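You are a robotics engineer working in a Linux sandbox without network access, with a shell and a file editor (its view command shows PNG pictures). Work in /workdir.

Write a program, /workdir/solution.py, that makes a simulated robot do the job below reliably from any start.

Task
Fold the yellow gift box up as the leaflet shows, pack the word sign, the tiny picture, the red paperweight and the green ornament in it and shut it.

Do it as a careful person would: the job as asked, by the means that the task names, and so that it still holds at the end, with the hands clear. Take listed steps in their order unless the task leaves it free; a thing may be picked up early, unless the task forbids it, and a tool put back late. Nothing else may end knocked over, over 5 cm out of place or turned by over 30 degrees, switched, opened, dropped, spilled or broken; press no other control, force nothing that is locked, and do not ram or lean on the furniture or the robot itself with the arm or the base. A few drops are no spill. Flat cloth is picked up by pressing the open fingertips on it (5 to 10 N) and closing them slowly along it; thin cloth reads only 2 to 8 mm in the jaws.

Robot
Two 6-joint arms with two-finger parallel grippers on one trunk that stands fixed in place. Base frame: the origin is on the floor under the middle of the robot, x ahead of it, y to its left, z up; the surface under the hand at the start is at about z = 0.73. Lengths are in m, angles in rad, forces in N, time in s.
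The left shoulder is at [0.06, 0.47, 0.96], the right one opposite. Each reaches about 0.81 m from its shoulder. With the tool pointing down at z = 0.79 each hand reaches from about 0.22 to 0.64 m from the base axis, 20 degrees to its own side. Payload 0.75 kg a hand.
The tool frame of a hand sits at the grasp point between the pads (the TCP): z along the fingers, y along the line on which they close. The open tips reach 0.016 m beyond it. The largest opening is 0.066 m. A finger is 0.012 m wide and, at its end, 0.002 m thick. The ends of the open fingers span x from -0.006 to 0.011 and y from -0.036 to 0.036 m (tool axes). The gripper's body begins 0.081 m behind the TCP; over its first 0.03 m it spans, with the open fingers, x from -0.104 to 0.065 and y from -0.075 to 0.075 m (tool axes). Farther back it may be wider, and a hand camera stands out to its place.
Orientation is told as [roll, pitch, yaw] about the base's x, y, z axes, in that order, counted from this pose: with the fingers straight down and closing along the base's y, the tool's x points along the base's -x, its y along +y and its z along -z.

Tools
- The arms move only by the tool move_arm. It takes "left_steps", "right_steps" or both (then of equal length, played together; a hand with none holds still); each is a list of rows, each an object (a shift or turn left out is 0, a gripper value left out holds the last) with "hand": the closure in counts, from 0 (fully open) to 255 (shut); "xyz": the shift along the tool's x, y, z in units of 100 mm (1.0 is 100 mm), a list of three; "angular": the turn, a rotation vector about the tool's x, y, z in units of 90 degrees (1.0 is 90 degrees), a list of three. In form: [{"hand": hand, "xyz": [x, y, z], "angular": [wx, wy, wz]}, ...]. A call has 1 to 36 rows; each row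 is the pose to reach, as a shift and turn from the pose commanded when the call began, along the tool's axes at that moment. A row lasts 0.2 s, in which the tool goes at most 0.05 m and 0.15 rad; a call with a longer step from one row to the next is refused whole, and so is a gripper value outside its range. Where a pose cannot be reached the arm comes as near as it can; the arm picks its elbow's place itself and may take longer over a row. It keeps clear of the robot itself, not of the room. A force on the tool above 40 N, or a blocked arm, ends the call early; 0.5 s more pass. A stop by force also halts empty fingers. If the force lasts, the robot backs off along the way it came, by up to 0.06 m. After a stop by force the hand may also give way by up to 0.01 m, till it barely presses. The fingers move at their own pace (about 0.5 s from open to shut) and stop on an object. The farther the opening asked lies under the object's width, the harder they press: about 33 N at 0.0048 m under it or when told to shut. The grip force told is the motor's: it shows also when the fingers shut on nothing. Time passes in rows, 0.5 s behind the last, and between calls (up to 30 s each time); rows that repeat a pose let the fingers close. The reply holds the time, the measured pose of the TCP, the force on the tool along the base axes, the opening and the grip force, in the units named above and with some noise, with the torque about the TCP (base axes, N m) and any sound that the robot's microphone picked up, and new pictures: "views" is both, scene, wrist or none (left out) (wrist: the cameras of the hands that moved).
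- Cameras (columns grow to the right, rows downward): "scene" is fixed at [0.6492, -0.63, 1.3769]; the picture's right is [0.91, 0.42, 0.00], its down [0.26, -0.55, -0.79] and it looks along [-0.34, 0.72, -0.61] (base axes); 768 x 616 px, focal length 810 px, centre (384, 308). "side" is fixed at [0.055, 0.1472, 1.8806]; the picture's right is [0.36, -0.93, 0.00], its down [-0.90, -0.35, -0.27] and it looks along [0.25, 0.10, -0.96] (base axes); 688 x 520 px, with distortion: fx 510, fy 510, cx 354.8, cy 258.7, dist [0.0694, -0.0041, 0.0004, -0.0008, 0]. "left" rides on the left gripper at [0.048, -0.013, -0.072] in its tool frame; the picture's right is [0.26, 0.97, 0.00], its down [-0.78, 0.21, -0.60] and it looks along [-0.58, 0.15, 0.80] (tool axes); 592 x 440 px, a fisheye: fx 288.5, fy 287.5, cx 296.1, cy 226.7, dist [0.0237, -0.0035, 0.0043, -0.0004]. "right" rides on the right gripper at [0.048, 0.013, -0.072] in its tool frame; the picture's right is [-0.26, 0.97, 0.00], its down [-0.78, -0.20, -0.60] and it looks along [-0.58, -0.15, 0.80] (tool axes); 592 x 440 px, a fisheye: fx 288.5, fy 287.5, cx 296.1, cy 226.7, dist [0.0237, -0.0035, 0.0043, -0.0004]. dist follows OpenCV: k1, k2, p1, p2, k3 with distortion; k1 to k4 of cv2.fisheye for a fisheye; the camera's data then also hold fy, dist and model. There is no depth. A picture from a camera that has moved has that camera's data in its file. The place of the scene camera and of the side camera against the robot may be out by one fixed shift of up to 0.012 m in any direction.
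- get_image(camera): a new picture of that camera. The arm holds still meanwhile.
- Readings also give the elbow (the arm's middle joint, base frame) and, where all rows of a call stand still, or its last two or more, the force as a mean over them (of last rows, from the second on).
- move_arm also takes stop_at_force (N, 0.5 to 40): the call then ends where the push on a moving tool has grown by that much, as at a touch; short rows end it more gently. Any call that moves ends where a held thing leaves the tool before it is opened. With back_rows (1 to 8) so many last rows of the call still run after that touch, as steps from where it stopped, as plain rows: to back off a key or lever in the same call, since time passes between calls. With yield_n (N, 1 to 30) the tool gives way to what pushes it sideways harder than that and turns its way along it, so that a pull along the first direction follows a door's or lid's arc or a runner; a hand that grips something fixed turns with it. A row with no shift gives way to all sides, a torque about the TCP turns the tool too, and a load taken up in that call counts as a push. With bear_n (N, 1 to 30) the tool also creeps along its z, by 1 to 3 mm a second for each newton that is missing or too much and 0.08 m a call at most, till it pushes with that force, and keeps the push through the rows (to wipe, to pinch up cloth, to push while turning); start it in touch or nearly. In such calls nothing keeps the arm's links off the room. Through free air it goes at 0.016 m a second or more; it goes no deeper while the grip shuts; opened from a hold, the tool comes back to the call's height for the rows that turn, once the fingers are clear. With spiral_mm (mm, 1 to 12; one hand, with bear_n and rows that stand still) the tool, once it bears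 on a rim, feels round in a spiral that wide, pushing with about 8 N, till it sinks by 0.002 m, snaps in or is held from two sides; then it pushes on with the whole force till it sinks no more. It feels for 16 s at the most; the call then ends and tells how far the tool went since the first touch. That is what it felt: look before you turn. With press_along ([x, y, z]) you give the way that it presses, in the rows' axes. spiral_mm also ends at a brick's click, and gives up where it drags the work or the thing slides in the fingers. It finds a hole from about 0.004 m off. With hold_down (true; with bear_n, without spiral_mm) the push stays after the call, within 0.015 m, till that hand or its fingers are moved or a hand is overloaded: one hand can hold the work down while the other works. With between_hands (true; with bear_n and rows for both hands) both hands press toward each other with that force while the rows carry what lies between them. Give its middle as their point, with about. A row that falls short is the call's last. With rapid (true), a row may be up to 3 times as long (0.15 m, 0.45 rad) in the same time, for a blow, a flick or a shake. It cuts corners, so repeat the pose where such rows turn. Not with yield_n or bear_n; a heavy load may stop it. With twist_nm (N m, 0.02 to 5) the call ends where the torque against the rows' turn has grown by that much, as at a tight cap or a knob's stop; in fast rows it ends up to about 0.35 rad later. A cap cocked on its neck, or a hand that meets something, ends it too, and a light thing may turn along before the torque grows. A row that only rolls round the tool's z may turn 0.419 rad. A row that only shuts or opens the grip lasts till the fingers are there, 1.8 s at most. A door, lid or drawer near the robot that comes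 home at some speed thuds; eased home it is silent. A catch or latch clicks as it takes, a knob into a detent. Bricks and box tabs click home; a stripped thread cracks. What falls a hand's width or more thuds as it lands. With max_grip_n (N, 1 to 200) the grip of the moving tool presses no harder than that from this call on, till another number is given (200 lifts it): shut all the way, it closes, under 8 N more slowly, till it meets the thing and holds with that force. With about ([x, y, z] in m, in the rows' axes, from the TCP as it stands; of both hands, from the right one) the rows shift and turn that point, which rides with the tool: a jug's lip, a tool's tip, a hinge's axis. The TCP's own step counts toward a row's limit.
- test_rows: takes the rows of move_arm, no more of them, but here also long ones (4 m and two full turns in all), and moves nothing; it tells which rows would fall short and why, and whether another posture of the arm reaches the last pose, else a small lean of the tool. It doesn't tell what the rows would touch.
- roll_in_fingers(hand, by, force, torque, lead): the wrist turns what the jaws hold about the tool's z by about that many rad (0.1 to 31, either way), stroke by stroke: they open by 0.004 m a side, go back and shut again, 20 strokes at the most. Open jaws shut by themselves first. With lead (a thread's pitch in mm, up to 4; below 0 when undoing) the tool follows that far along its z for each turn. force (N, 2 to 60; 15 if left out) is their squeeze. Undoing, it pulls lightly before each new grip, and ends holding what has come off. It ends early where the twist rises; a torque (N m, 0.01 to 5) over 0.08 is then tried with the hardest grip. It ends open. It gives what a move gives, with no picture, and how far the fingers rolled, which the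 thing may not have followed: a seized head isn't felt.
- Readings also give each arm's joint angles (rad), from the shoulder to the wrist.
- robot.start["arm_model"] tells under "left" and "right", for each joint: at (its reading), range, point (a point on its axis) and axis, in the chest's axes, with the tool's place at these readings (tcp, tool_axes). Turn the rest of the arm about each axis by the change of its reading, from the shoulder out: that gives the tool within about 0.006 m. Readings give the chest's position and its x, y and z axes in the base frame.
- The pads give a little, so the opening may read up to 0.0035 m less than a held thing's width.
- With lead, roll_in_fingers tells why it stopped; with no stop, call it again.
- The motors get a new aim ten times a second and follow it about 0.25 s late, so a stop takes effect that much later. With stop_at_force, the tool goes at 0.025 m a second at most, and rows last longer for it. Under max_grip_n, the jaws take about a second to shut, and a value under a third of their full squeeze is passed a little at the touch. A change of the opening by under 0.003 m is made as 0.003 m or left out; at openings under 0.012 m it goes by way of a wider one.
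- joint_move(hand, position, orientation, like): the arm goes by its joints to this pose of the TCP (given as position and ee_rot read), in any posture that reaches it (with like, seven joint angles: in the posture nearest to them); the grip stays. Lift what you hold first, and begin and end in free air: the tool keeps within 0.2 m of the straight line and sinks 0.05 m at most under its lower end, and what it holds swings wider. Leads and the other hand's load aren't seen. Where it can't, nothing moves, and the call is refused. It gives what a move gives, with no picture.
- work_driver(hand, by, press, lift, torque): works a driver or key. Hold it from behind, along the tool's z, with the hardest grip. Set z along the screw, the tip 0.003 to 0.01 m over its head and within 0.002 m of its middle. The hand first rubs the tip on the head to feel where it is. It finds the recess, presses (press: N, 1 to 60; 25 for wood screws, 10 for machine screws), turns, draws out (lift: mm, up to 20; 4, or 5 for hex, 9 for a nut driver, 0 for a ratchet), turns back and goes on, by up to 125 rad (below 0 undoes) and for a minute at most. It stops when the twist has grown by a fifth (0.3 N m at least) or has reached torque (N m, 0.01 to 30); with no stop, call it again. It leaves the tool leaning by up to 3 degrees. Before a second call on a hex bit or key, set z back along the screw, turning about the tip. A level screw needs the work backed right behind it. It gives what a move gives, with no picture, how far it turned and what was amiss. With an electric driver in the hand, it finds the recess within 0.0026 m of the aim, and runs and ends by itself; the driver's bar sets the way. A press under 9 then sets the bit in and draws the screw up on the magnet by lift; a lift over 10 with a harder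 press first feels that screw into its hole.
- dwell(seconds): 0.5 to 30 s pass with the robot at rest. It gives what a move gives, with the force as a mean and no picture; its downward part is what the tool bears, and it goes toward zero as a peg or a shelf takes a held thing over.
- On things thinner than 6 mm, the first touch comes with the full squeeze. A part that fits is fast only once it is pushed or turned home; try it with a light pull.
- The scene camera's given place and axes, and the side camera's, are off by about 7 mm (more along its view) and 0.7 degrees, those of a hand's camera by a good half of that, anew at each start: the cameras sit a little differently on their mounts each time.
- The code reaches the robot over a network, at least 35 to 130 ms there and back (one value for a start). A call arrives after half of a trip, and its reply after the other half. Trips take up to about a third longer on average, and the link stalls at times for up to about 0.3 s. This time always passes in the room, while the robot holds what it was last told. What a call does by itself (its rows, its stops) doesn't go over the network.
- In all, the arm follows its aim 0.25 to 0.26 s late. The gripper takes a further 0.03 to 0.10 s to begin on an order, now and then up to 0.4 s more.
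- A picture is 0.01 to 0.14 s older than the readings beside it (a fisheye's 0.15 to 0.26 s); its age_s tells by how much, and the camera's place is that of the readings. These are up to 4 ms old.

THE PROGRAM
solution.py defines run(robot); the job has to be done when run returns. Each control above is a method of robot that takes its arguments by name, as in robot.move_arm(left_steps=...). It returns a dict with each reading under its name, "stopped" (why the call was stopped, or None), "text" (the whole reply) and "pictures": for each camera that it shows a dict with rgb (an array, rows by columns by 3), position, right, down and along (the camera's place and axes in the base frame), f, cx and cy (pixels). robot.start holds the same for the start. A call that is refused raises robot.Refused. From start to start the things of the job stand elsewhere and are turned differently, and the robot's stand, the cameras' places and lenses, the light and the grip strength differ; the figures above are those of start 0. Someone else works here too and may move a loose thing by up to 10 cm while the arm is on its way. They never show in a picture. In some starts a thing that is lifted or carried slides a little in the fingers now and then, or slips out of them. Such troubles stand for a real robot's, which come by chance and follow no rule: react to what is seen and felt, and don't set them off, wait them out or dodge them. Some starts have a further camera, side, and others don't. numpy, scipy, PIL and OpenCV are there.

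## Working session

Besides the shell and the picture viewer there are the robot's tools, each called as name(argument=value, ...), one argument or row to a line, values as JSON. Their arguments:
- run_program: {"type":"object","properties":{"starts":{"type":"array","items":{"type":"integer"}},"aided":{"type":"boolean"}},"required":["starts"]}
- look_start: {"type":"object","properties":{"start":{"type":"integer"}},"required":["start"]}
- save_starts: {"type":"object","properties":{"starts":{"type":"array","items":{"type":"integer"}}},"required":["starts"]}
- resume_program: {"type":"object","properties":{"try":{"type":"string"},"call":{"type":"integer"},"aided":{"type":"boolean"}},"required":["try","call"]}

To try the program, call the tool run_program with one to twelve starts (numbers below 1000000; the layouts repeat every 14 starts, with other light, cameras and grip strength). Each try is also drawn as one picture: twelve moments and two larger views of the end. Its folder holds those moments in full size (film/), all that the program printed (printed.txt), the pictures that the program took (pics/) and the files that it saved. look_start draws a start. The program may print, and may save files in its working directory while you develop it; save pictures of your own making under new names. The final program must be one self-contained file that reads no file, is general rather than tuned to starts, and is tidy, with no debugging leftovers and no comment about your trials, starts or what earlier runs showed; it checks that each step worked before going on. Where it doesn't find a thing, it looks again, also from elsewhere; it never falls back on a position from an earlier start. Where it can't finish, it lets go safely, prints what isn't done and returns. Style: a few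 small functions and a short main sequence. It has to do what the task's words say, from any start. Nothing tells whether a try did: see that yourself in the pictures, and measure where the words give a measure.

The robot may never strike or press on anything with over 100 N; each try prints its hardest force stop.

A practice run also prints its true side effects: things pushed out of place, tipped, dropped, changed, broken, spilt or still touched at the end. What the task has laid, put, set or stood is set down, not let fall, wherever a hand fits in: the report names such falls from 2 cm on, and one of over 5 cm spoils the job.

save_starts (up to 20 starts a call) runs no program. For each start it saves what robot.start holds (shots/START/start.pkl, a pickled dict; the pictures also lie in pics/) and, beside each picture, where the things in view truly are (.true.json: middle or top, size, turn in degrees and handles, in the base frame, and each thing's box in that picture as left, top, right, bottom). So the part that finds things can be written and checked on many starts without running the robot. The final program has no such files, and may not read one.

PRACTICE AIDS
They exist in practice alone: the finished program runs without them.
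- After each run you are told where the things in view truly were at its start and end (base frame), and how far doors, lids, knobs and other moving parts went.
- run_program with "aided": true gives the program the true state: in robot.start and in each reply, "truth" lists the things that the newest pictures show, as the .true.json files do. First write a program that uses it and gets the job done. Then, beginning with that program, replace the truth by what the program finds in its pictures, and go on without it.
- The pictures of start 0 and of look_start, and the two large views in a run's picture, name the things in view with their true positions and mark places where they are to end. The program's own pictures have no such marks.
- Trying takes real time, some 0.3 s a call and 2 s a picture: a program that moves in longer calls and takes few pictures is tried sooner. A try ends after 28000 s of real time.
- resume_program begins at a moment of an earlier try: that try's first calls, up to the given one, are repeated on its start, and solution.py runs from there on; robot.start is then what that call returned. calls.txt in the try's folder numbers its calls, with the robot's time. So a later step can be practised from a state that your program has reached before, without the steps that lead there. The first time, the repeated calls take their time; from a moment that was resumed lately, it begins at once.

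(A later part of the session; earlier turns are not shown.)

```bash
cd /workdir; cat src/p8.py
```

```text
# ---------------------------------------------------------------- folding the lid

def front_pinches(job, box, moves=(np.eye(4),)):
    return lambda arm: pinches(job, box, arm, [('front', x, -92) for x in (30, 0, 55)], [90], moves)


def secure(job, planner, station):
    """Holds the box by its front wall at a station and looks again. Gives the other arm and what was chosen for it."""
    found = settle(job, planner, STATIONS[station])
    job.pinch(found.hold)
    job.weigh_down(12)
    job.observe({name: job.box.angles[name] for name in ('back', 'lid')})
    return found.arm, found.choice


def raise_stroke(box, R):
    arc = [(-125, 135, 3.5), (-98, 135, 3.5)] + [(-98 + a / 12, 135 - a / 10, a) for a in range(9, 109, 9)]
    return [box.tool((x, 70.6 + r * cos(a), r * sin(a)), R, toe(R)) for x, r, a in arc]


def plan_raise(job, box):
    options = []
    for swing, tilt, spin in product((-30, -50, -70), (45, 35), (0, 180)):
        R = lean(turn(Z, swing) @ X, tilt) @ turn(Z, spin)
        poses = raise_stroke(box, R)
        options.append((abs(swing + 30) / 10 + (45 - tilt) / 3 + spin / 90, R, [backed(poses[0], 75)] + poses[::3] + poses[-1:], 0))
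    return plan(job, options, front_pinches(job, box, [np.eye(4), box.tipped(-72, 17)]))


def raise_lid(job, name, tried):
    """Tips the box to get a finger under the lid, and swings the lid and the back wall up."""
    _, arm, R, hold = settle(job, lambda box: plan_raise(job, box), STATIONS['lid'])
    poses = raise_stroke(job.box, R)
    job.pinch(hold)
    job.go(hold.arm, job.box.tipped(-72, 17) @ hold.pose, step=5, free=False)
    job.descend(arm, poses[0], 0, slanting=True)
    job.go(arm, *poses[:2], step=5, free=False)
    job.go(hold.arm, hold.pose, step=5, free=False)
    job.weigh_down(12)
    job.go(arm, *poses[2:], free=False)
    job.wait(10)
    job.go(arm, *poses[-2:-7:-1], rest=0)
    job.go(arm, backed(poses[-6], 80))
    job.let_go()


def flap_stroke(box, name, cant, flip, lower):
    """The poses that turn a pinched flap of the lid over, while the lid is lowered by some degrees."""
    s = side_of(name)
    spot, into = ((103 * s, 210), (-s * sin(cant), -cos(cant), 0)) if s else ((0, 257), (sin(cant), -cos(cant), 0))
    return [astride(box.bent({name: a, 'back': box.angles['back'] - lower * min(a, 60) / 60}), name, spot, into, flip)
            for a in np.linspace(box.angles[name], 145 if s else 104, 16)]


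def plan_flap(job, box, name):
    options, cants = [], (0, 20, -20, 35) if name == 'tuck' else (30, 25, 35, 20, 45)
    for choice in product(cants, (1, -1), (0, -15, 15, 30)):
        poses = flap_stroke(box, name, *choice)
        options.append((abs(choice[0] - cants[0]) / 5 + abs(choice[2]) / 5, choice, [backed(poses[0], 60)] + poses[::3], 20))
    return plan(job, options, front_pinches(job, box))


def turn_flap(job, name, tried):
    arm, choice = secure(job, lambda box: plan_flap(job, box, name), 'lid')
    poses = flap_stroke(job.box, name, *choice)
    job.clamp(arm, poses[0], OPEN)
    job.go(arm, *poses[1:], free=False)
    job.wait(10)
    job.go(arm, *poses[-2:8:-1], free=False)
    job.let_go()


def mash_stroke(box, name, R, last=157):
    """The poses and forces that press the lid down by a standing wing's edge and then fold that wing far over."""
    flap, first, poses, forces = Flap(name, 190), box.angles[name], [], []
    steps = [(1, first, 25, 0), (1, first, 8, 0)] + [(share, first, 0, 1) for share in np.linspace(1, 0, 5)] + [(0, first, 0, 4)]
    steps += [(0, a, 0, np.interp(a, (100, 125, 160), (8, 3, 0))) for a in np.linspace(first, last, 13)]
    for share, a, lift, press in steps:
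        slope = max(148 - a, 0)
        radius = flap.length - 9 * cos(slope)
        tip = flap.under(a, radius) - flap.out(a + 90) * 9 * sin(slope) + Z * lift
        poses.append(box.tool(apply(folded({crease: share * box.angles[crease] for crease in ('back', 'lid')})['lid'], tip), R, toe(R)))
        forces.append(box.way(flap.out(a + 90) * min(150, 5 * (a - first)) / radius - flap.out(a) * press))
    return poses, forces


def plan_mash(job, box, name):
    options = []
    for tilt, swing, spin in product((38, 30), (0, 30, -30), (0, 90, -90, 180)):
        R = lean(turn(Z, swing) @ PANELS[name].way, tilt) @ turn(Z, spin)
        options.append((abs(tilt - 38) / 4 + abs(swing) / 8, R, mash_stroke(box, name, R)[0][::4], 0))
    return plan(job, options, front_pinches(job, box))


def mash_wing(job, name, tried):
    """Sharpens a wing's crease against the table, so that the wing clears the side wall."""
    arm, R = secure(job, lambda box: plan_mash(job, box, name), 'lid')
    poses, forces = mash_stroke(job.box, name, R, min(157 + 4 * tried, 168))
    job.descend(arm, poses[0], 0)
    job.bear(arm, poses, forces, toe(R))
    job.wait(10)
    job.go(arm, *poses[-3:7:-2], moved(poses[8], Z * 90), step=10)
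    job.let_go()


# ---------------------------------------------------------------- packing

def gripping(place, spin, pitch, roll, opening):
    """The tool's pose for a gift that stands at a place."""
    height = place.floor + 8 + max(0, opening / 2 * abs(sin(roll)) - 2)
    aside = turn(Z, spin) @ Y * -10 * sin(roll)
    return place.tool(aside + Z * height, turn(Z, spin) @ turn(X, roll) @ turn(Y, pitch) @ DOWN, TIP - Z * 5)


def clearance(T, opening, points):
    """How far (mm) the points stay outside the fingers; below zero if they are in the way."""
    x, y, z = (apply(inv(T), points) * 1000 - TIP).T
    up = np.clip(-z / 64, 0, 1)
    return np.max([np.abs(x) - 6 - 21 * up, np.abs(y) - opening / 2 - 2 - 26 * up, opening / 2 - np.abs(y), z], 0).min()


def plan_pack(job, name):
    """The arm, if any, its poses for taking a gift and for setting it down, and the gift's place in the box."""
    gift, box, best = GIFTS[name], job.box, (0, None, None, None, None)
    slot = Place(*box.point((*gift.slot, 0))[:2], box.yaw, CARD)
    things = cloud(box.standing(), *job.table.tall, *[place.solid(GIFTS[other]) for other, place in job.gifts.items() if other != name])

    def grips(arm, place, pitch, rolls, opening):
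        for spin, roll in product(range(0, 360, 180 if gift.length > gift.width else np.clip(gift.symmetry, 30, 90)), rolls):
            T = gripping(place, spin, pitch, roll, opening)
            hulls, room = arm.sweep([T, moved(T, Z * 60)], opening)
            if room > 0:
                room = min(room, 20, 3 * distance(things, hulls), 12 + 1.5 * clearance(T, opening, things.data)) - abs(roll) / 3
            yield room, T

    rolls = [roll for roll in (0, 8, -8, 14, -14, 19, -19) if gift.width * sin(abs(roll)) < gift.parts[0][1][:, 2].max() - 3]
    for arm, pitch in product(job.arms, (0, 10, -10, 20, -20, 30, -30)):
        take, put = (max(options, key=lambda option: option[0]) for options in (
            grips(arm, job.gifts[name], pitch, rolls, min(gift.width + 22, OPEN)),
            grips(arm, slot, pitch, (0, 6, -6, 12, -12), gift.width + 7)))
        worth = min(take[0], put[0]) + (take[0] + put[0]) / 10 - abs(pitch) / 8 - 12 * (arm is job.left)
        if worth > best[0]:
            best = worth, arm, take[1], put[1], slot
    return best[1:]


def draw_nearer(job, name):
    """Drags a gift a little way towards the right shoulder, with a fingertip on its nearer end."""
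    gift, place, arm = GIFTS[name], job.gifts[name], job.right
    ends = [place.point((s * (gift.length - gift.width) / 2, 0, place.floor + gift.height)) for s in (1, -1)]
    end = min(ends, key=lambda end: norm(end - arm.shoulder))
    outward = unit((end - arm.shoulder) * (1, 1, 0))
    R = lean(outward, 45)
    T = pose(end + (outward * 4 - R @ toe(R)) / 1000, R)
    job.press(Hold(0, arm, T, toe(R), None), 6)
    job.bear(arm, [moved(T, -outward * mm) for mm in range(0, 48, 4)], [-Z * 6 - outward * 2] * 12, toe(R))
    job.let_go()
    job.gifts[name] = Place(*(place.point((0, 0, 0)) - outward * 0.025)[:2])


def find_gift(job, name, near):
    """Looks for a gift around a place; if it is not there, more widely and from elsewhere."""
    gift, arm = GIFTS[name], job.right
    job.park(job.left)
    for reach, way in zip((40, 130, 130, 220, 220), ((0.15, 20, 0, 0), (0.22, 15, 0, 0), (0.18, 25, 35, 0), (0.3, 10, -25, 0), (0.3, 20, 25, 0))):
        place = spot_gift(job.look(arm, near.point((0, 0, 20)), *way), gift, near, reach)
        if reach > 40 and place.score > 0.25:
            place = spot_gift(job.look(arm, place.point((0, 0, 20)), 0.15, *way[1:]), gift, place, 40)
        if place.score > (0.26 if place.floor == CARD else 0.32):
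            job.gifts[name] = place
            return
    raise Trouble('the %s is not to be seen' % name)


def is_packed(job, name):
    """Whether a gift stands in the box, clear of where the lid's flaps come."""
    points = job.box.local(job.gifts[name].solid(GIFTS[name]))
    return (np.abs(points[:, :2] - (0, 3)) < (71, 59)).all()


def convey(job, arm, name, poses):
    """Carries a gift through the poses, and higher than that if it hangs by its narrow top."""
    for T in poses:
        if job.slipped or arm.opening < 8:
            raise Trouble('it is not in the hand')
        job.go(arm, moved(T, Z * 12 * (arm.opening < GIFTS[name].width - 4)), step=20, rest=int(T is poses[-1]), free=False)
        job.gifts[name] = Place(*T[:2, 3])


def move_gift(job, name, tried):
    """Takes a gift, after a last look from just above it, and sets it down in the box; or back, if the box is not where it was."""
    gift, place = GIFTS[name], job.gifts[name]
    arm, take, put, slot = plan_pack(job, name)
    if not arm:
        return draw_nearer(job, name)
    job.park(job.other(arm))
    job.fly(arm, moved(take, Z * 65), gift.width + 22, rest=2)
    seen = spot_gift(job.snap(arm), gift, place, 20)
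    if seen.score < 0.25 or gap(seen.T, place.T)[0] > 0.008:
        raise Trouble('it is not where it was')
    high = [moved(T, Z * (50 - foot.floor)) for T, foot in ((take, place), (put, slot))]
    route = [arm.chain(q)[0] for q in np.linspace(*map(arm.joints, high), 9)]
    route = [moved(T, Z * 1000 * (height - T[2, 3])) for T, height in zip(route, np.linspace(*high, 9)[:, 2, 3])]
    job.go(arm, moved(take, Z * 20), moved(take, Z * 5), step=10)
    job.go(arm, take, step=3)
    job.go(arm, moved(take, -Z * (1 + min(tried, 2) + 18 * abs(take[2, 1]))), grip=0, rest=3, free=False)
    job.slipped = False
    try:
        convey(job, arm, name, route)
        views = [job.snap(arm)]
        box = track(job.box, views)
        if certainty(box, views) < 0.5 or max(np.divide(gap(box.T, job.box.T), (0.006, 0.07))) > 1:
            convey(job, arm, name, route[::-1])
            put, slot = take, place
        job.go(arm, moved(put, Z * 20))
        job.go(arm, moved(put, Z * 0.5), step=5)
        job.gifts[name] = slot
    finally:
        job.go(arm, moved(arm.pose, -Z), grip=gift.width + 9, rest=2, free=False)
        job.rise(arm, 80)
    job.park(arm)


def pack(job):
    settle(job, lambda box: Plan(20, None, None, None), STATIONS['pack'])
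    for name in GIFTS:
        find_gift(job, name, Place(*job.table.board.mean(0)[:2]))
    for name in list(GIFTS) * 2:
        for tried in range(9):
            find_gift(job, name, job.gifts[name])
            if is_packed(job, name):
                break
            if tried == 8:
                raise Trouble('the %s is not in the box' % name)
            attempt(job, move_gift, name, tried, {})
    job.around = job.table.tall
    job.let_go()


# ---------------------------------------------------------------- shutting

# The stages of tucking in: the lid's angle ajar, the opening, the tilt, the press, and the share of the push that is kept.
TUCK = ([(19, opening, 0, 1, 1) for opening in (60, 54, 49, 45, 41, 41)] + [(ajar, 41, 19 - ajar, 2, 1) for ajar in (15.5, 12, 9, 9)]
        + [(9, 46, 9, 3, 0.6), (9, 53, 7, 3, 0.3), (9, 60, 2, 3, 0), (8, OPEN, -6, 3, 0)])


def swing_strokes(box, R):
    """The poses that get a fingertip behind the lid's left edge, swing the lid up and over, and bring it half down."""
    def on_lid(slope, x, off):
        back = min(slope - box.angles['lid'], 88)
        return apply(folded({'back': back, 'lid': slope - back})['lid'], (x, np.interp(box.angles['lid'], (15, 45), (215, 177)), -off))

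    first = box.angles['back'] + box.angles['lid']
    over = [on_lid(a, np.interp(a, (20, 60, 88, 108), (-78, -68, -68, -43)), np.interp(a, (20, 88, 95), (14, 8, 0)))
            for a in np.linspace(first + 8, max(123, first + 8), 14)]
    under = [on_lid(first, x, 25) * (1, 1, first > 20) for x in np.linspace(-110, over[0][0] - 3, 5)]
    return [[box.tool(tip, R, toe(R)) for tip in part] for part in (under, over, np.linspace(over[-1], (-43, 15, 76), 8))]


def plan_swing(job, box):
    options = []
    for swing, tilt, spin in product((-20, -40, 0), (45, 35), (0, 180)):
        R = lean(turn(Z, swing) @ X, tilt) @ turn(Z, spin)
        options.append((abs(swing + 20) / 10 + (45 - tilt) / 3 + spin / 90, R, sum(swing_strokes(box, R), [])[::-2], 0))
    found = plan(job, options, lambda arm: [hold for hold in pinches(job, box, arm, [('front', 52, -97)], [90])
                                            if -0.7 < box.way(X) @ hold.pose[:3, 2] < -0.5])
    return found._replace(worth=min(found.worth, plan_tuck(job, box).worth))


def swing_lid(job):
    """Swings the lid over. The hand at the front wall leaves before the lid reaches it; the other one stays on the lid."""
    arm, R = secure(job, lambda box: plan_swing(job, box), 'pack')
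    box, (_, holder, grip, _, _), (under, over, down) = job.box, job.hold, swing_strokes(job.box, R)
    if box.angles['back'] + box.angles['lid'] > 20:
        job.descend(arm, under[0], 0)
        job.go(arm, under[-1], step=8)
    else:
        job.skim(arm, under, [0 * Z] * len(under), 0, toe(R))
    job.go(arm, *over, step=12, free=False)
    job.wait(10)
    job.go(holder, grip, step=3, free=False)
    job.go(holder, grip, grip=20, rest=3, free=False)
    job.go(holder, backed(grip, 20), moved(backed(grip, 40), box.way((70, -20, 30))))
    job.go(arm, *down, step=8, free=False)
    job.box, job.hold = box.bent({'back': 89, 'lid': 62}), None


def straddle(box, x, cant, ajar, opening, tilt):
    """The tool's pose with one fingertip on the lid, which is some degrees ajar, and the other one before its tuck."""
    R = lean(Y, tilt, X) @ turn(Y, cant)
    return box.tool((x, 70.6 - 86 * cos(ajar), 43.5 + 86 * sin(ajar)), R, fingertip(R, Y, opening))


def plan_tuck(job, box):
    def props(arm):
        for tilt, swing, spin in product((35, 45), (0, 30, 50), (0, 180)):
            R = lean(turn(Z, swing) @ -Y, tilt) @ turn(Z, spin)
            T = box.tool((30, 81, 28), R, toe(R))
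            hulls, room = arm.sweep([T, moved(T, box.way(Y * 15 + Z * 75))], 0)
            if room > 3 and arm is job.left:
                yield Hold(min(room, 25) - swing / 10 - (tilt - 35) / 5, arm, T, toe(R), hulls[0])

    return plan(job, [(abs(x - 35) / 15 + abs(cant - 15) / 5, (x, cant), [straddle(box, x, cant, *stage[:3]) for stage in TUCK[::-2]], OPEN)
                      for x, cant in product((35, 20), (0, 10, 20))], props)


def tuck_in(job):
    """One finger lowers the lid and the other one bends the tuck back past the front wall, while the back wall is propped.

    The tuck is bent no farther than it must be, as it is its spring that keeps the lid shut.
    """
    _, arm, choice, (_, other, prop, tip, _) = plan_tuck(job, job.box)
    job.fly(arm, moved(straddle(job.box, *choice, 19, OPEN, 0), Z * 75), OPEN, rest=2)
    views = [job.snap(arm)]
    before, box = job.box, track(job.box, views, ['lid'])
    if certainty(box, views) < 0.5:
        raise Trouble('the box is not where it was')
    job.box, prop, top = box, box.T @ inv(before.T) @ prop, straddle(box, *choice, 19, OPEN, 0)
    job.go(arm, moved(top, Z * 30))
    job.go(arm, top, step=5, free=False)
    job.rise(other)
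    behind = moved(prop, box.way(Y * 15))
    job.descend(other, behind, 0)
    job.go(other, behind, prop, step=5, free=False)
    push, stay = Strut(arm, TIP, box.way(Y)), Strut(other, tip, box.way(-Y))
    for ajar, arm.grip, tilt, press, share in TUCK:
        push.force, stay.force = push.force * share, stay.force * share
        job.play({arm: push.orders(straddle(box, *choice, ajar, arm.grip, tilt), -Z * press), other: stay.orders(prop)})
        push.learn()
        stay.learn()
    poses = [straddle(box, *choice, ajar, OPEN, -6) for ajar in (6, 4, 2, 1, 0, 0, 0)]
    job.bear(arm, poses, [-Z * f for f in (4, 5, 6, 8, 10, 12, 12)], fingertip(top[:3, :3], box.way(Y), OPEN))
    job.wait(25)
    job.go(other, behind, step=8, free=False)
    job.rise(other)
    job.park(other)
    job.rise(arm)


def lid_ajar(box):
    return 180 - box.angles['back'] - box.angles['lid']


def shut_lid(job, name, tried):
    """Shuts the lid, or only presses it home if its tuck is already in."""
    if lid_ajar(job.box) < 12:
        R = lean(Y, 15)
        job.press(Hold(0, job.right, job.box.tool((10, -42, 42), R, toe(R)), toe(R), None), 14)
        job.wait(25)
    else:
        swing_lid(job)
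        tuck_in(job)
    job.let_go()
    job.wait(20)
```

```bash
cd /workdir; cat src/p1.py src/p2.py src/p3.py
```

```text
"""Folds the gift box as its leaflet shows, packs the four gifts in it and shuts it.

Poses are 4x4 matrices in the base frame, in m. Points on the box, the gifts and the fingers are in mm,
and crease angles in degrees. The box's frame lies under the middle of its base, with y towards the lid.
"""
import re
from collections import namedtuple
from contextlib import suppress
from itertools import product

import cv2
import numpy as np
from numpy.linalg import inv, norm
from scipy.ndimage import distance_transform_edt, gaussian_filter, gaussian_filter1d, map_coordinates, maximum_filter1d
from scipy.spatial import cKDTree
from scipy.spatial.transform import Rotation

X, Y, Z = np.eye(3)
TABLE = 0.73


class Trouble(Exception):
    """Something did not go as planned."""


# ---------------------------------------------------------------- geometry

def sin(degrees):
    return np.sin(np.radians(degrees))


def cos(degrees):
    return np.cos(np.radians(degrees))


def unit(v):
    return np.asarray(v, float) / norm(v)


def turn(axis, degrees):
    """The rotation about a unit axis."""
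    K = np.array([[0, -axis[2], axis[1]], [axis[2], 0, -axis[0]], [-axis[1], axis[0], 0]])
    return np.eye(3) + sin(degrees) * K + (1 - cos(degrees)) * K @ K


def rotvec(R):
    return Rotation.from_matrix(R).as_rotvec()


def pose(position, axes=np.eye(3)):
    T = np.eye(4)
    T[:3, :3], T[:3, 3] = axes, position
    return T


def twist(six):
    return pose(six[:3], Rotation.from_rotvec(six[3:]).as_matrix())


def apply(T, points):
    return np.asarray(points) @ T[:3, :3].T + T[:3, 3]


def moved(T, mm):
    return pose(np.asarray(mm) / 1000) @ T


def backed(T, mm):
    """The tool's pose drawn back along its fingers."""
    return moved(T, -T[:3, 2] * mm)


def blend(A, B, share):
    step = Rotation.from_rotvec(share * rotvec(A[:3, :3].T @ B[:3, :3])).as_matrix()
    return pose(A[:3, 3] * (1 - share) + B[:3, 3] * share, A[:3, :3] @ step)


def gap(A, B):
    """The distance (m) and the angle (rad) between two poses."""
    return norm(A[:3, 3] - B[:3, 3]), norm(rotvec(A[:3, :3].T @ B[:3, :3]))


def aim(fingers, back):
    """Tool axes with the fingers along one direction and the hand's bulky side towards another."""
    z = unit(fingers)
    x = -unit(back - (back @ z) * z)
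    return np.array([x, np.cross(z, x), z]).T


def lean(way, tilt, back=None):
    """Tool axes with the fingers tilted from straight down towards a level direction."""
    return aim(unit(way) * sin(tilt) - Z * cos(tilt), way if back is None else back)


def block(*spans, step=12):
    """Points on the faces of a cuboid."""
    axes = [np.linspace(low, high, int((high - low) / step) + 2) for low, high in spans]
    points = np.stack(np.meshgrid(*axes), -1).reshape(-1, 3)
    return points[((points == points.min(0)) | (points == points.max(0))).any(1)]


def cloud(*parts):
    return cKDTree(np.vstack([np.zeros(3), *parts]))


def distance(things, points):
    """How near (mm, 60 at the most) the points come to a cloud."""
    return min(things.query(points, distance_upper_bound=0.06)[0].min(), 0.06) * 1000


class Frame:
    """A frame that lies on the table."""

    def __init__(self, x, y, yaw):
        self.x, self.y, self.yaw = x, y, yaw
        self.T = pose([x, y, TABLE], turn(Z, yaw))

    def point(self, mm):
        return apply(self.T, np.asarray(mm) / 1000)

    def way(self, v):
        return self.T[:3, :3] @ v

    def local(self, points):
        return apply(inv(self.T), points) * 1000

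    def tool(self, mm, axes, finger):
        """The tool's pose, with these axes, that puts a point of the fingers at a point of the frame."""
        return self.T @ pose((np.asarray(mm) - axes @ finger) / 1000, axes)


# ---------------------------------------------------------------- the arms

HANDS = {'left': -1, 'right': 1}
DOWN = np.diag([-1.0, 1, -1])
OPEN = 66
TIP = np.array([0, 0, 16.0])
LIMITS = np.array([[-3.04, 3.04], [-1.8, 1.22], [0.45, 3.1], [-3.04, 3.04], [0.03, 2.19], [-3.04, 3.04]])
STIFFNESS = np.array([70, 280, 330, 32, 130, 30.0])  # N m per rad
# How far the joints stay behind their orders (rad), as a constant and per m of reach.
SAG = np.array([[0, 22, -13, 0, 8, 0], [0, -60, 35, 0, -20, 0]]) / 1000
DEADBAND = np.array([[1.4, 3.5, 7.5, 3.7, 3.2, 1.5], [0, 23, 0, 0, 0, 0]]) / 1000
# The robot's own shelf lies behind this x and below this z.
SHELF = 0.175, 0.85
FINGER = np.array([(x * (6 + 21 * min(t, 1)), y, 16 - 64 * t) for t in np.arange(0, 1.45, 0.12)
                   for x in (-1, 0, 1) for y in (4 * min(t, 1), 2 + 26 * min(t, 1))])
PALM = np.vstack([block((-22, 18), (-77, 77), (-100, -75)), block((-40, 22), (-32, 32), (-230, -100), step=16),
                  block((-120, -40), (-23, 23), (-140, -96), step=16), block((18, 65), (-22, 22), (-95, -70), step=16)])
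FOREARM = np.array([(cos(a), sin(a)) for a in range(0, 360, 45)]) * 0.03


def wrapped(angle):
    return (angle + np.pi) % (2 * np.pi) - np.pi


def toe(axes, across=0.0):
    """The lowest point of the shut fingertips, or of the one whose inner face is that far from the middle."""
    return np.array([-6 * np.clip(axes[2, 0] * 20, -1, 1), across or -2 * np.clip(axes[2, 1] * 5, -1, 1), 16])


def fingertip(axes, way, opening):
    """The tip of the finger that lies towards a direction."""
    return np.array([0, opening / 2 * np.sign(axes[:, 1] @ way), 16])


class Arm:
    """One arm: its shape, its errors, where it is, and what it must be told to get somewhere."""

    def __init__(self, name, reply):
        self.name, self.side = name, HANDS[name]
        self.shoulder = np.array([0.06, -0.47 * self.side, 0.96])
        self.offset, self.mount = np.zeros((2, 6))  # errors of the joints' readings and of the camera's place
        self.bias, self.sag, self.heading, self.load = np.zeros((4, 6))
        self.read(reply)
        self.command, self.goal, self.grip, self.astray = self.reading, self.q, OPEN, False

    def read(self, reply):
        name = self.name
        self.reading = pose(reply[name + '_position'], Rotation.from_euler('xyz', reply[name + '_ee_rot']).as_matrix() @ DOWN)
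        self.opening, self.squeeze = reply[name + '_opening'] * 1000, reply[name + '_grasp_force']
        self.force = norm(reply[name + '_wrist_force'])
        self.q = np.delete(reply[name + '_joint angles'], 2)
        try:
            finer = self.joints(self.reading, self.q)
        except Trouble:
            return
        if np.abs(finer - self.q).max() < 0.01:
            self.q = finer

    def chain(self, q):
        """The tool's pose at these joint angles, a point on each joint's axis, and the axes."""
        place, R, points, axes = self.shoulder, np.eye(3), [], []
        roll = Z * self.side
        for axis, angle, link in zip((roll, Y, Y, roll, Y, roll), np.degrees(q), (0 * Z, X * 0.06 + Z * 0.3, Z * 0.3, 0 * Z, 0 * Z, Z * 0.2)):
            points.append(place)
            axes.append(R @ axis)
            R = R @ turn(axis, angle)
            place = place + R @ link
        return pose(place, R), np.array(points), np.array(axes)

    def joints(self, T, near=None):
        """The joint angles that give a pose."""
        wrist = T[:3, 3] - 0.2 * T[:3, 2] - self.shoulder
        far, upper, bend = norm(wrist), np.hypot(0.06, 0.3), np.arctan2(0.06, 0.3)
        if far > upper + 0.299:
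            raise Trouble('the %s hand does not reach' % self.name)
        swing = np.arctan2(wrist[1], wrist[0])
        lift = np.arctan2(norm(wrist[:2]), wrist[2]) - np.arccos((upper ** 2 + far ** 2 - 0.09) / (2 * upper * far)) - bend
        elbow = np.pi - np.arccos((upper ** 2 + 0.09 - far ** 2) / (0.6 * upper)) + bend
        M = (turn(Z, np.degrees(swing)) @ turn(Y, np.degrees(lift + elbow))).T @ T[:3, :3]
        first, pitch, last = np.arctan2(M[1, 2], M[0, 2]), np.arccos(np.clip(M[2, 2], -1, 1)), np.arctan2(M[2, 1], -M[2, 0])
        postures = [np.array([self.side * swing, lift, elbow, self.side * wrapped(first + flip), pitch * np.cos(flip),
                              self.side * wrapped(last + flip)]) for flip in (0, np.pi)]
        return postures[0] if near is None else min(postures, key=lambda q: np.abs(wrapped(q - near)).sum())

    @property
    def pose(self):
        return self.chain(self.q + self.offset)[0]

    def point(self, finger):
        return apply(self.pose, np.asarray(finger) / 1000)

    def hull(self, q=None, opening=None):
        """Points on both fingers, the palm and the forearm; as they stand now, unless told otherwise."""
        T, points, axes = self.chain(self.q + self.offset if q is None else q)
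        finger = FINGER + Y * (self.opening if opening is None else opening) / 2
        forearm = np.linspace(points[2], points[3], 14)[:, None] + FOREARM @ [axes[2], np.cross(axes[2], axes[3])]
        return [apply(T, part / 1000) for part in (finger, finger * (1, -1, 1), PALM)] + [forearm.reshape(-1, 3)]

    def sweep(self, poses, opening):
        """The arm's hulls at the poses, and the room (mm) left to its limits, the table and the shelf."""
        try:
            Q = np.array([self.joints(T) for T in poses])
        except Trouble:
            return None, -np.inf
        slack = min((Q - LIMITS[:, 0]).min(), (LIMITS[:, 1] - Q).min(), 1.5 - np.abs(np.diff(Q, axis=0)).max(initial=0))
        if slack < 0:
            return None, -np.inf
        hulls = np.array([np.vstack(self.hull(q, opening)) for q in Q])
        shelf = np.maximum(hulls[..., 0] - SHELF[0], hulls[..., 2] - SHELF[1]).min()
        return hulls, min(slack * 150, shelf * 1000, (hulls[:, 2 * len(FINGER):, 2].min() - TABLE) * 1000)

    def orders(self, poses, forces=None, finger=TIP):
        """Joint orders that take the true tool through the poses while a point of the fingers exerts the forces."""
        q, before, orders = self.q if forces is None else self.goal, self.load, []
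        for i, T in enumerate(poses):
            last, q = q, self.joints(T, q + self.offset) - self.offset
            _, points, axes = self.chain(q)
            if forces is None:
                self.load = before * max(0, 1 - (i + 1) / min(3, len(poses)))
            else:
                self.load = np.cross(axes, apply(T, finger / 1000) - points) @ forces[i] / STIFFNESS
            reach = np.array([1, norm((points[4] - points[0])[:2])])
            self.heading = np.clip(self.heading + (q - last) / 0.0012, -1, 1)
            self.sag = reach @ SAG + self.bias
            orders.append(q + self.load + self.sag + self.heading * (reach @ DEADBAND))
        self.goal = q
        return orders

    def row(self, T):
        step = inv(self.command) @ T
        return dict(hand=int(round(255 * (1 - self.grip / OPEN))), xyz=(step[:3, 3] * 10).tolist(),
                    angular=(rotvec(step[:3, :3]) / (np.pi / 2)).tolist())


class Rig:
    """Moves both arms."""

    def __init__(self, robot):
        self.robot, self.heard, self.slipped = robot, '', False
        self.left, self.right = self.arms = [Arm(name, robot.start) for name in HANDS]

    def other(self, arm):
        return self.right if arm is self.left else self.left

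    def call(self, control, **arguments):
        try:
            reply = getattr(self.robot, control)(**arguments)
        except self.robot.Refused as refusal:
            raise Trouble('a move was refused: %s' % refusal)
        self.heard += ' '.join(re.findall('heard: .*', reply['text']))
        if control != 'get_image':
            for arm in self.arms:
                arm.read(reply)
        return reply

    def play(self, orders, **options):
        """Sends joint orders, {arm: [q, ...]}, as rows."""
        rows, last = [], {arm: arm.command for arm in orders}
        for i in range(max(map(len, orders.values()))):
            new = {arm: arm.chain(Q[min(i, len(Q) - 1)])[0] for arm, Q in orders.items()}
            count = int(max(max(np.divide(gap(last[arm], new[arm]), (0.048, 0.145))) for arm in orders)) + 1
            rows += [{arm: blend(last[arm], new[arm], (k + 1) / count) for arm in orders} for k in range(count)]
            last = new
        while rows:
            sent, rows = rows[:36], rows[36:]
            reply = self.call('move_arm', **{arm.name + '_steps': [arm.row(row[arm]) for row in sent] for arm in orders}, **options)
            for arm in orders:
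                arm.command = sent[-1][arm]
            rows = self.unplayed(reply, sent) + rows

    def unplayed(self, reply, sent):
        """The rows that are to be sent again because a call ended early."""
        if 'out of reach' in reply['text']:
            for arm in sent[0]:
                arm.command, arm.load, arm.astray = arm.chain(arm.q + arm.sag)[0], np.zeros(6), True
            raise Trouble('a hand fell short')
        if not reply['stopped']:
            return []
        for arm in self.arms:
            if arm in sent[0]:
                arm.command, arm.load = arm.reading, np.zeros(6)
            else:
                arm.astray = True
        if 'left the tool' not in reply['stopped']:
            raise Trouble('a hand was stopped by force')
        self.slipped = True
        rest = sent[int(re.search(r'row (\d+)', reply['stopped']).group(1)) - 1:]
        return [{arm: blend(arm.command, T, share) for arm, T in rest[0].items()} for share in (0.33, 0.67)] + rest

    def go(self, arm, *poses, step=15, grip=None, rest=1, free=True, **options):
        """Moves along straight lines, step mm to a row. Where the hand ends free, the miss corrects later orders."""
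        path = [arm.pose]
        for T in poses:
            last = path[-1]
            count = max(1, int(np.ceil(max(np.divide(gap(last, T), (step / 1000, min(0.1, step * 0.008)))) - 1e-6)))
            path += [blend(last, T, (i + 1) / count) for i in range(count)]
        if step > 6:
            path[-1:] = [blend(*path[-2:], share) for share in (0.6, 0.9, 1)]
        if grip is not None:
            arm.grip = min(grip, OPEN)
        start, Q = arm.q, arm.orders(path[1:])
        self.play({arm: Q + Q[-1:] * rest}, **options)
        if free and rest:
            arm.bias = arm.bias + np.clip(arm.goal - arm.q, -0.007, 0.007) * np.where(np.abs(arm.q - start) > 0.004, 0.45, 0.15)

    def bear(self, arm, poses, forces, finger=TIP, **options):
        """Moves a row to a pose, with the forces."""
        Q = arm.orders(poses, forces, finger)
        self.play({arm: Q + Q[-1:]}, **options)

    def regain(self, arm):
        """Gives an arm whose command is in doubt a known one again."""
        arm.astray = False
        self.call('joint_move', hand=arm.name, position=arm.command[:3, 3].tolist(), like=np.insert(arm.q, 2, 0).tolist(),
                  orientation=Rotation.from_matrix(arm.command[:3, :3] @ DOWN).as_euler('xyz').tolist())

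    def wait(self, seconds):
        self.call('dwell', seconds=seconds)


class Strut:
    """A hand that keeps its place along one direction by pushing as hard as that takes."""

    def __init__(self, arm, finger, way):
        self.arm, self.finger, self.way, self.force, self.target = arm, finger, way, 0.0, None

    def orders(self, T, extra=0):
        self.target = apply(T, self.finger / 1000)
        return self.arm.orders([T] * 3, [self.way * self.force + extra] * 3, self.finger)

    def learn(self):
        _, points, axes = self.arm.chain(self.arm.q)
        place = self.arm.point(self.finger)
        give = ((np.cross(axes, place - points) @ self.way) ** 2 / STIFFNESS).sum()
        self.force = np.clip(self.force + 0.8 * ((self.target - place) @ self.way) / give, 0, 14)


# ---------------------------------------------------------------- the box

CARD = 3.0
Panel = namedtuple('Panel', 'parent crease way outline')


def make_panels():
    """The flat blank: each panel's parent, a point of its crease, the way it extends from there, and its outline."""
    middle = {
        'base': (None, (0, 0), Y, [(85.5, -70.6), (85.5, 70.6)]),
        'front': ('base', (0, -70.6), -Y, [(85.5, -70.6), (85.5, -109.5)]),
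        'top': ('front', (0, -109.5), -Y, [(82.5, -109.5), (82.3, -116.4)]),
        'inner': ('top', (0, -116.4), -Y, [(82.3, -116.4), (81.3, -154.9), (65.5, -154.9), (63, -157.4), (31.5, -157.4), (29, -154.9)]),
        'back': ('base', (0, 70.6), Y, [(85.5, 70.6), (85.5, 109.7)]),
        'lid': ('back', (0, 109.7), Y, [(81.2, 109.7), (81.2, 241)]),
        'tuck': ('lid', (0, 241), Y, [(76.2, 241), (65.3, 273)])}
    paired = {
        'side': ('base', (85.5, 0), X, [(85.5, -67.2), (125, -67.2), (125, 67.2), (85.5, 67.2)]),
        'front ear': ('%s side', (0, -67.2), -Y, [(88.5, -67.2), (88.5, -117.9), (113.6, -117.9), (123, -97), (123, -67.2)]),
        'back ear': ('%s side', (0, 67.2), Y, [(88.5, 67.2), (88.5, 114.4), (113.2, 114.4), (123, 94), (123, 67.2)]),
        'wing': ('lid', (81.2, 0), X, [(81.2, 115), (90.8, 118.5), (100.1, 128.2), (107.1, 139.4), (112.5, 151.5), (112.5, 223.4), (81.2, 235.7)])}
    panels = {name: Panel(parent, np.array([*crease, CARD / 2]), way, np.array(half + [(-x, y) for x, y in half[::-1]]))
              for name, (parent, crease, way, half) in middle.items()}
    for (hand, s), (name, (parent, crease, way, outline)) in product(HANDS.items(), paired.items()):
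        panels[hand + ' ' + name] = Panel(parent.replace('%s', hand), np.array([*crease, CARD / 2]) * (s, 1, 1), way * (s, 1, 1),
                                          np.array(outline) * (s, 1))
    return panels


PANELS = make_panels()
NAMES = list(PANELS)
SIDES = 'right side', 'left side'


def make_edges():
    """Points on all edges of both faces: their panel, place, direction, way into the panel, and crease (-1 on a cut edge)."""
    rows = []
    for name, panel in PANELS.items():
        spin = np.sign(cv2.contourArea(np.float32(panel.outline), True))
        for a, b in zip(panel.outline, np.roll(panel.outline, -1, 0)):
            along = np.r_[unit(b - a), 0]
            for p in np.linspace(a, b, 2 * int(np.ceil(norm(b - a) / 4)) + 1)[1::2]:
                joined = [other for other in NAMES if other != name
                          and cv2.pointPolygonTest(np.float32(PANELS[other].outline), tuple(p), True) > -0.2]
                crease = NAMES.index(name if joined[0] == panel.parent else joined[0]) if joined else -1
                rows += [(NAMES.index(name), (*p, z), along, spin * np.cross(Z, along), crease) for z in (0, CARD)]
    return [np.array(column) for column in zip(*rows)]


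OWNER, FLAT, ALONG, INWARD, CREASE = make_edges()
STENCILS = [cv2.erode(cv2.fillPoly(np.zeros((600, 600), np.uint8), [np.int32((panel.outline + 300) * 8 + 0.5)], 1, shift=3),
                      np.ones((2, 2), np.uint8)) for panel in PANELS.values()]


def folded(angles):
    """Where each panel is (mm, box frame) at these crease angles."""
    places = {'base': np.eye(4)}
    for name in NAMES[1:]:
        parent, crease, way, _ = PANELS[name]
        R = turn(np.cross(way, Z), angles.get(name, 0))
        places[name] = places[parent] @ pose(crease - R @ crease, R)
    return places


def side_of(name):
    return HANDS.get(name.split()[0], 0)


class Box(Frame):
    """Where the box lies and how far each of its creases is folded."""

    def __init__(self, x, y, yaw, angles):
        super().__init__(x, y, yaw)
        self.angles = {**dict.fromkeys(NAMES, 0), **angles}

    def bent(self, angles):
        return Box(self.x, self.y, self.yaw, {**self.angles, **angles})

    def at(self, x, y, yaw):
        return Box(x, y, yaw, self.angles)

    def edges(self, shift=0.0):
        """The edge points, shifted along their edges, and which of them show as edges."""
        places = np.array(list(folded(self.angles).values()))[OWNER]
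        bend = np.array([self.angles[name] for name in NAMES] + [0])[CREASE]
        flat = FLAT + shift * ALONG + INWARD * (FLAT[:, 2] / 2 * np.tan(np.radians(np.clip(bend, 0, 120)) / 2))[:, None]
        return self.point(np.einsum('nij,nj->ni', places[:, :3, :3], flat) + places[:, :3, 3]), (CREASE < 0) | (bend > 25)

    def faces(self):
        """The outlines of both faces of each panel."""
        return [self.point(apply(M, np.insert(panel.outline, 2, z, 1)))
                for M, panel in zip(folded(self.angles).values(), PANELS.values()) for z in (0, CARD)]

    def standing(self, spared=()):
        """Points on what stands up from the table, leaving out the spared panels."""
        points = self.edges()[0]
        return points[(points[:, 2] > TABLE + 0.012) & ~np.isin(OWNER, [NAMES.index(name) for name in spared])]

    def in_sight(self, eye, points):
        """Which of the points no panel hides from the eye."""
        seen = np.ones(len(points), bool)
        for M, stencil in zip(folded(self.angles).values(), STENCILS):
            start, ends = apply(inv(M), self.local(points)), apply(inv(M), self.local(eye))
            t = (CARD / 2 - start[:, 2]) / (ends[2] - start[:, 2] + 1e-9)
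            u, v = np.clip((start + t[:, None] * (ends - start))[:, :2] + 300.5, 0, 599).astype(int).T
            seen &= ~((t > 0) & (t < 1) & (stencil[v, u] > 0))
        return seen

    def tipped(self, y, degrees):
        """The move that tips the box about its line at y, so that the other end rises."""
        T = self.T @ pose(Y * y / 1000)
        return T @ pose(0, turn(X, -np.sign(y) * degrees)) @ inv(T)


class Flap:
    """A flap whose parent lies on the table, seen at one place along its crease."""

    def __init__(self, name, along):
        panel = PANELS[name]
        self.inward, self.along = -panel.way, np.abs(np.cross(Z, panel.way))
        self.crease = panel.crease + self.along * along
        self.length = ((panel.outline - panel.crease[:2]) @ panel.way[:2]).max()

    def out(self, angle):
        """The way from the crease to the free edge."""
        return Z * sin(angle) - self.inward * cos(angle)

    def under(self, angle, radius):
        """A point of the face that lay on the table."""
        return self.crease + self.out(angle) * radius - self.out(angle + 90) * CARD / 2
```

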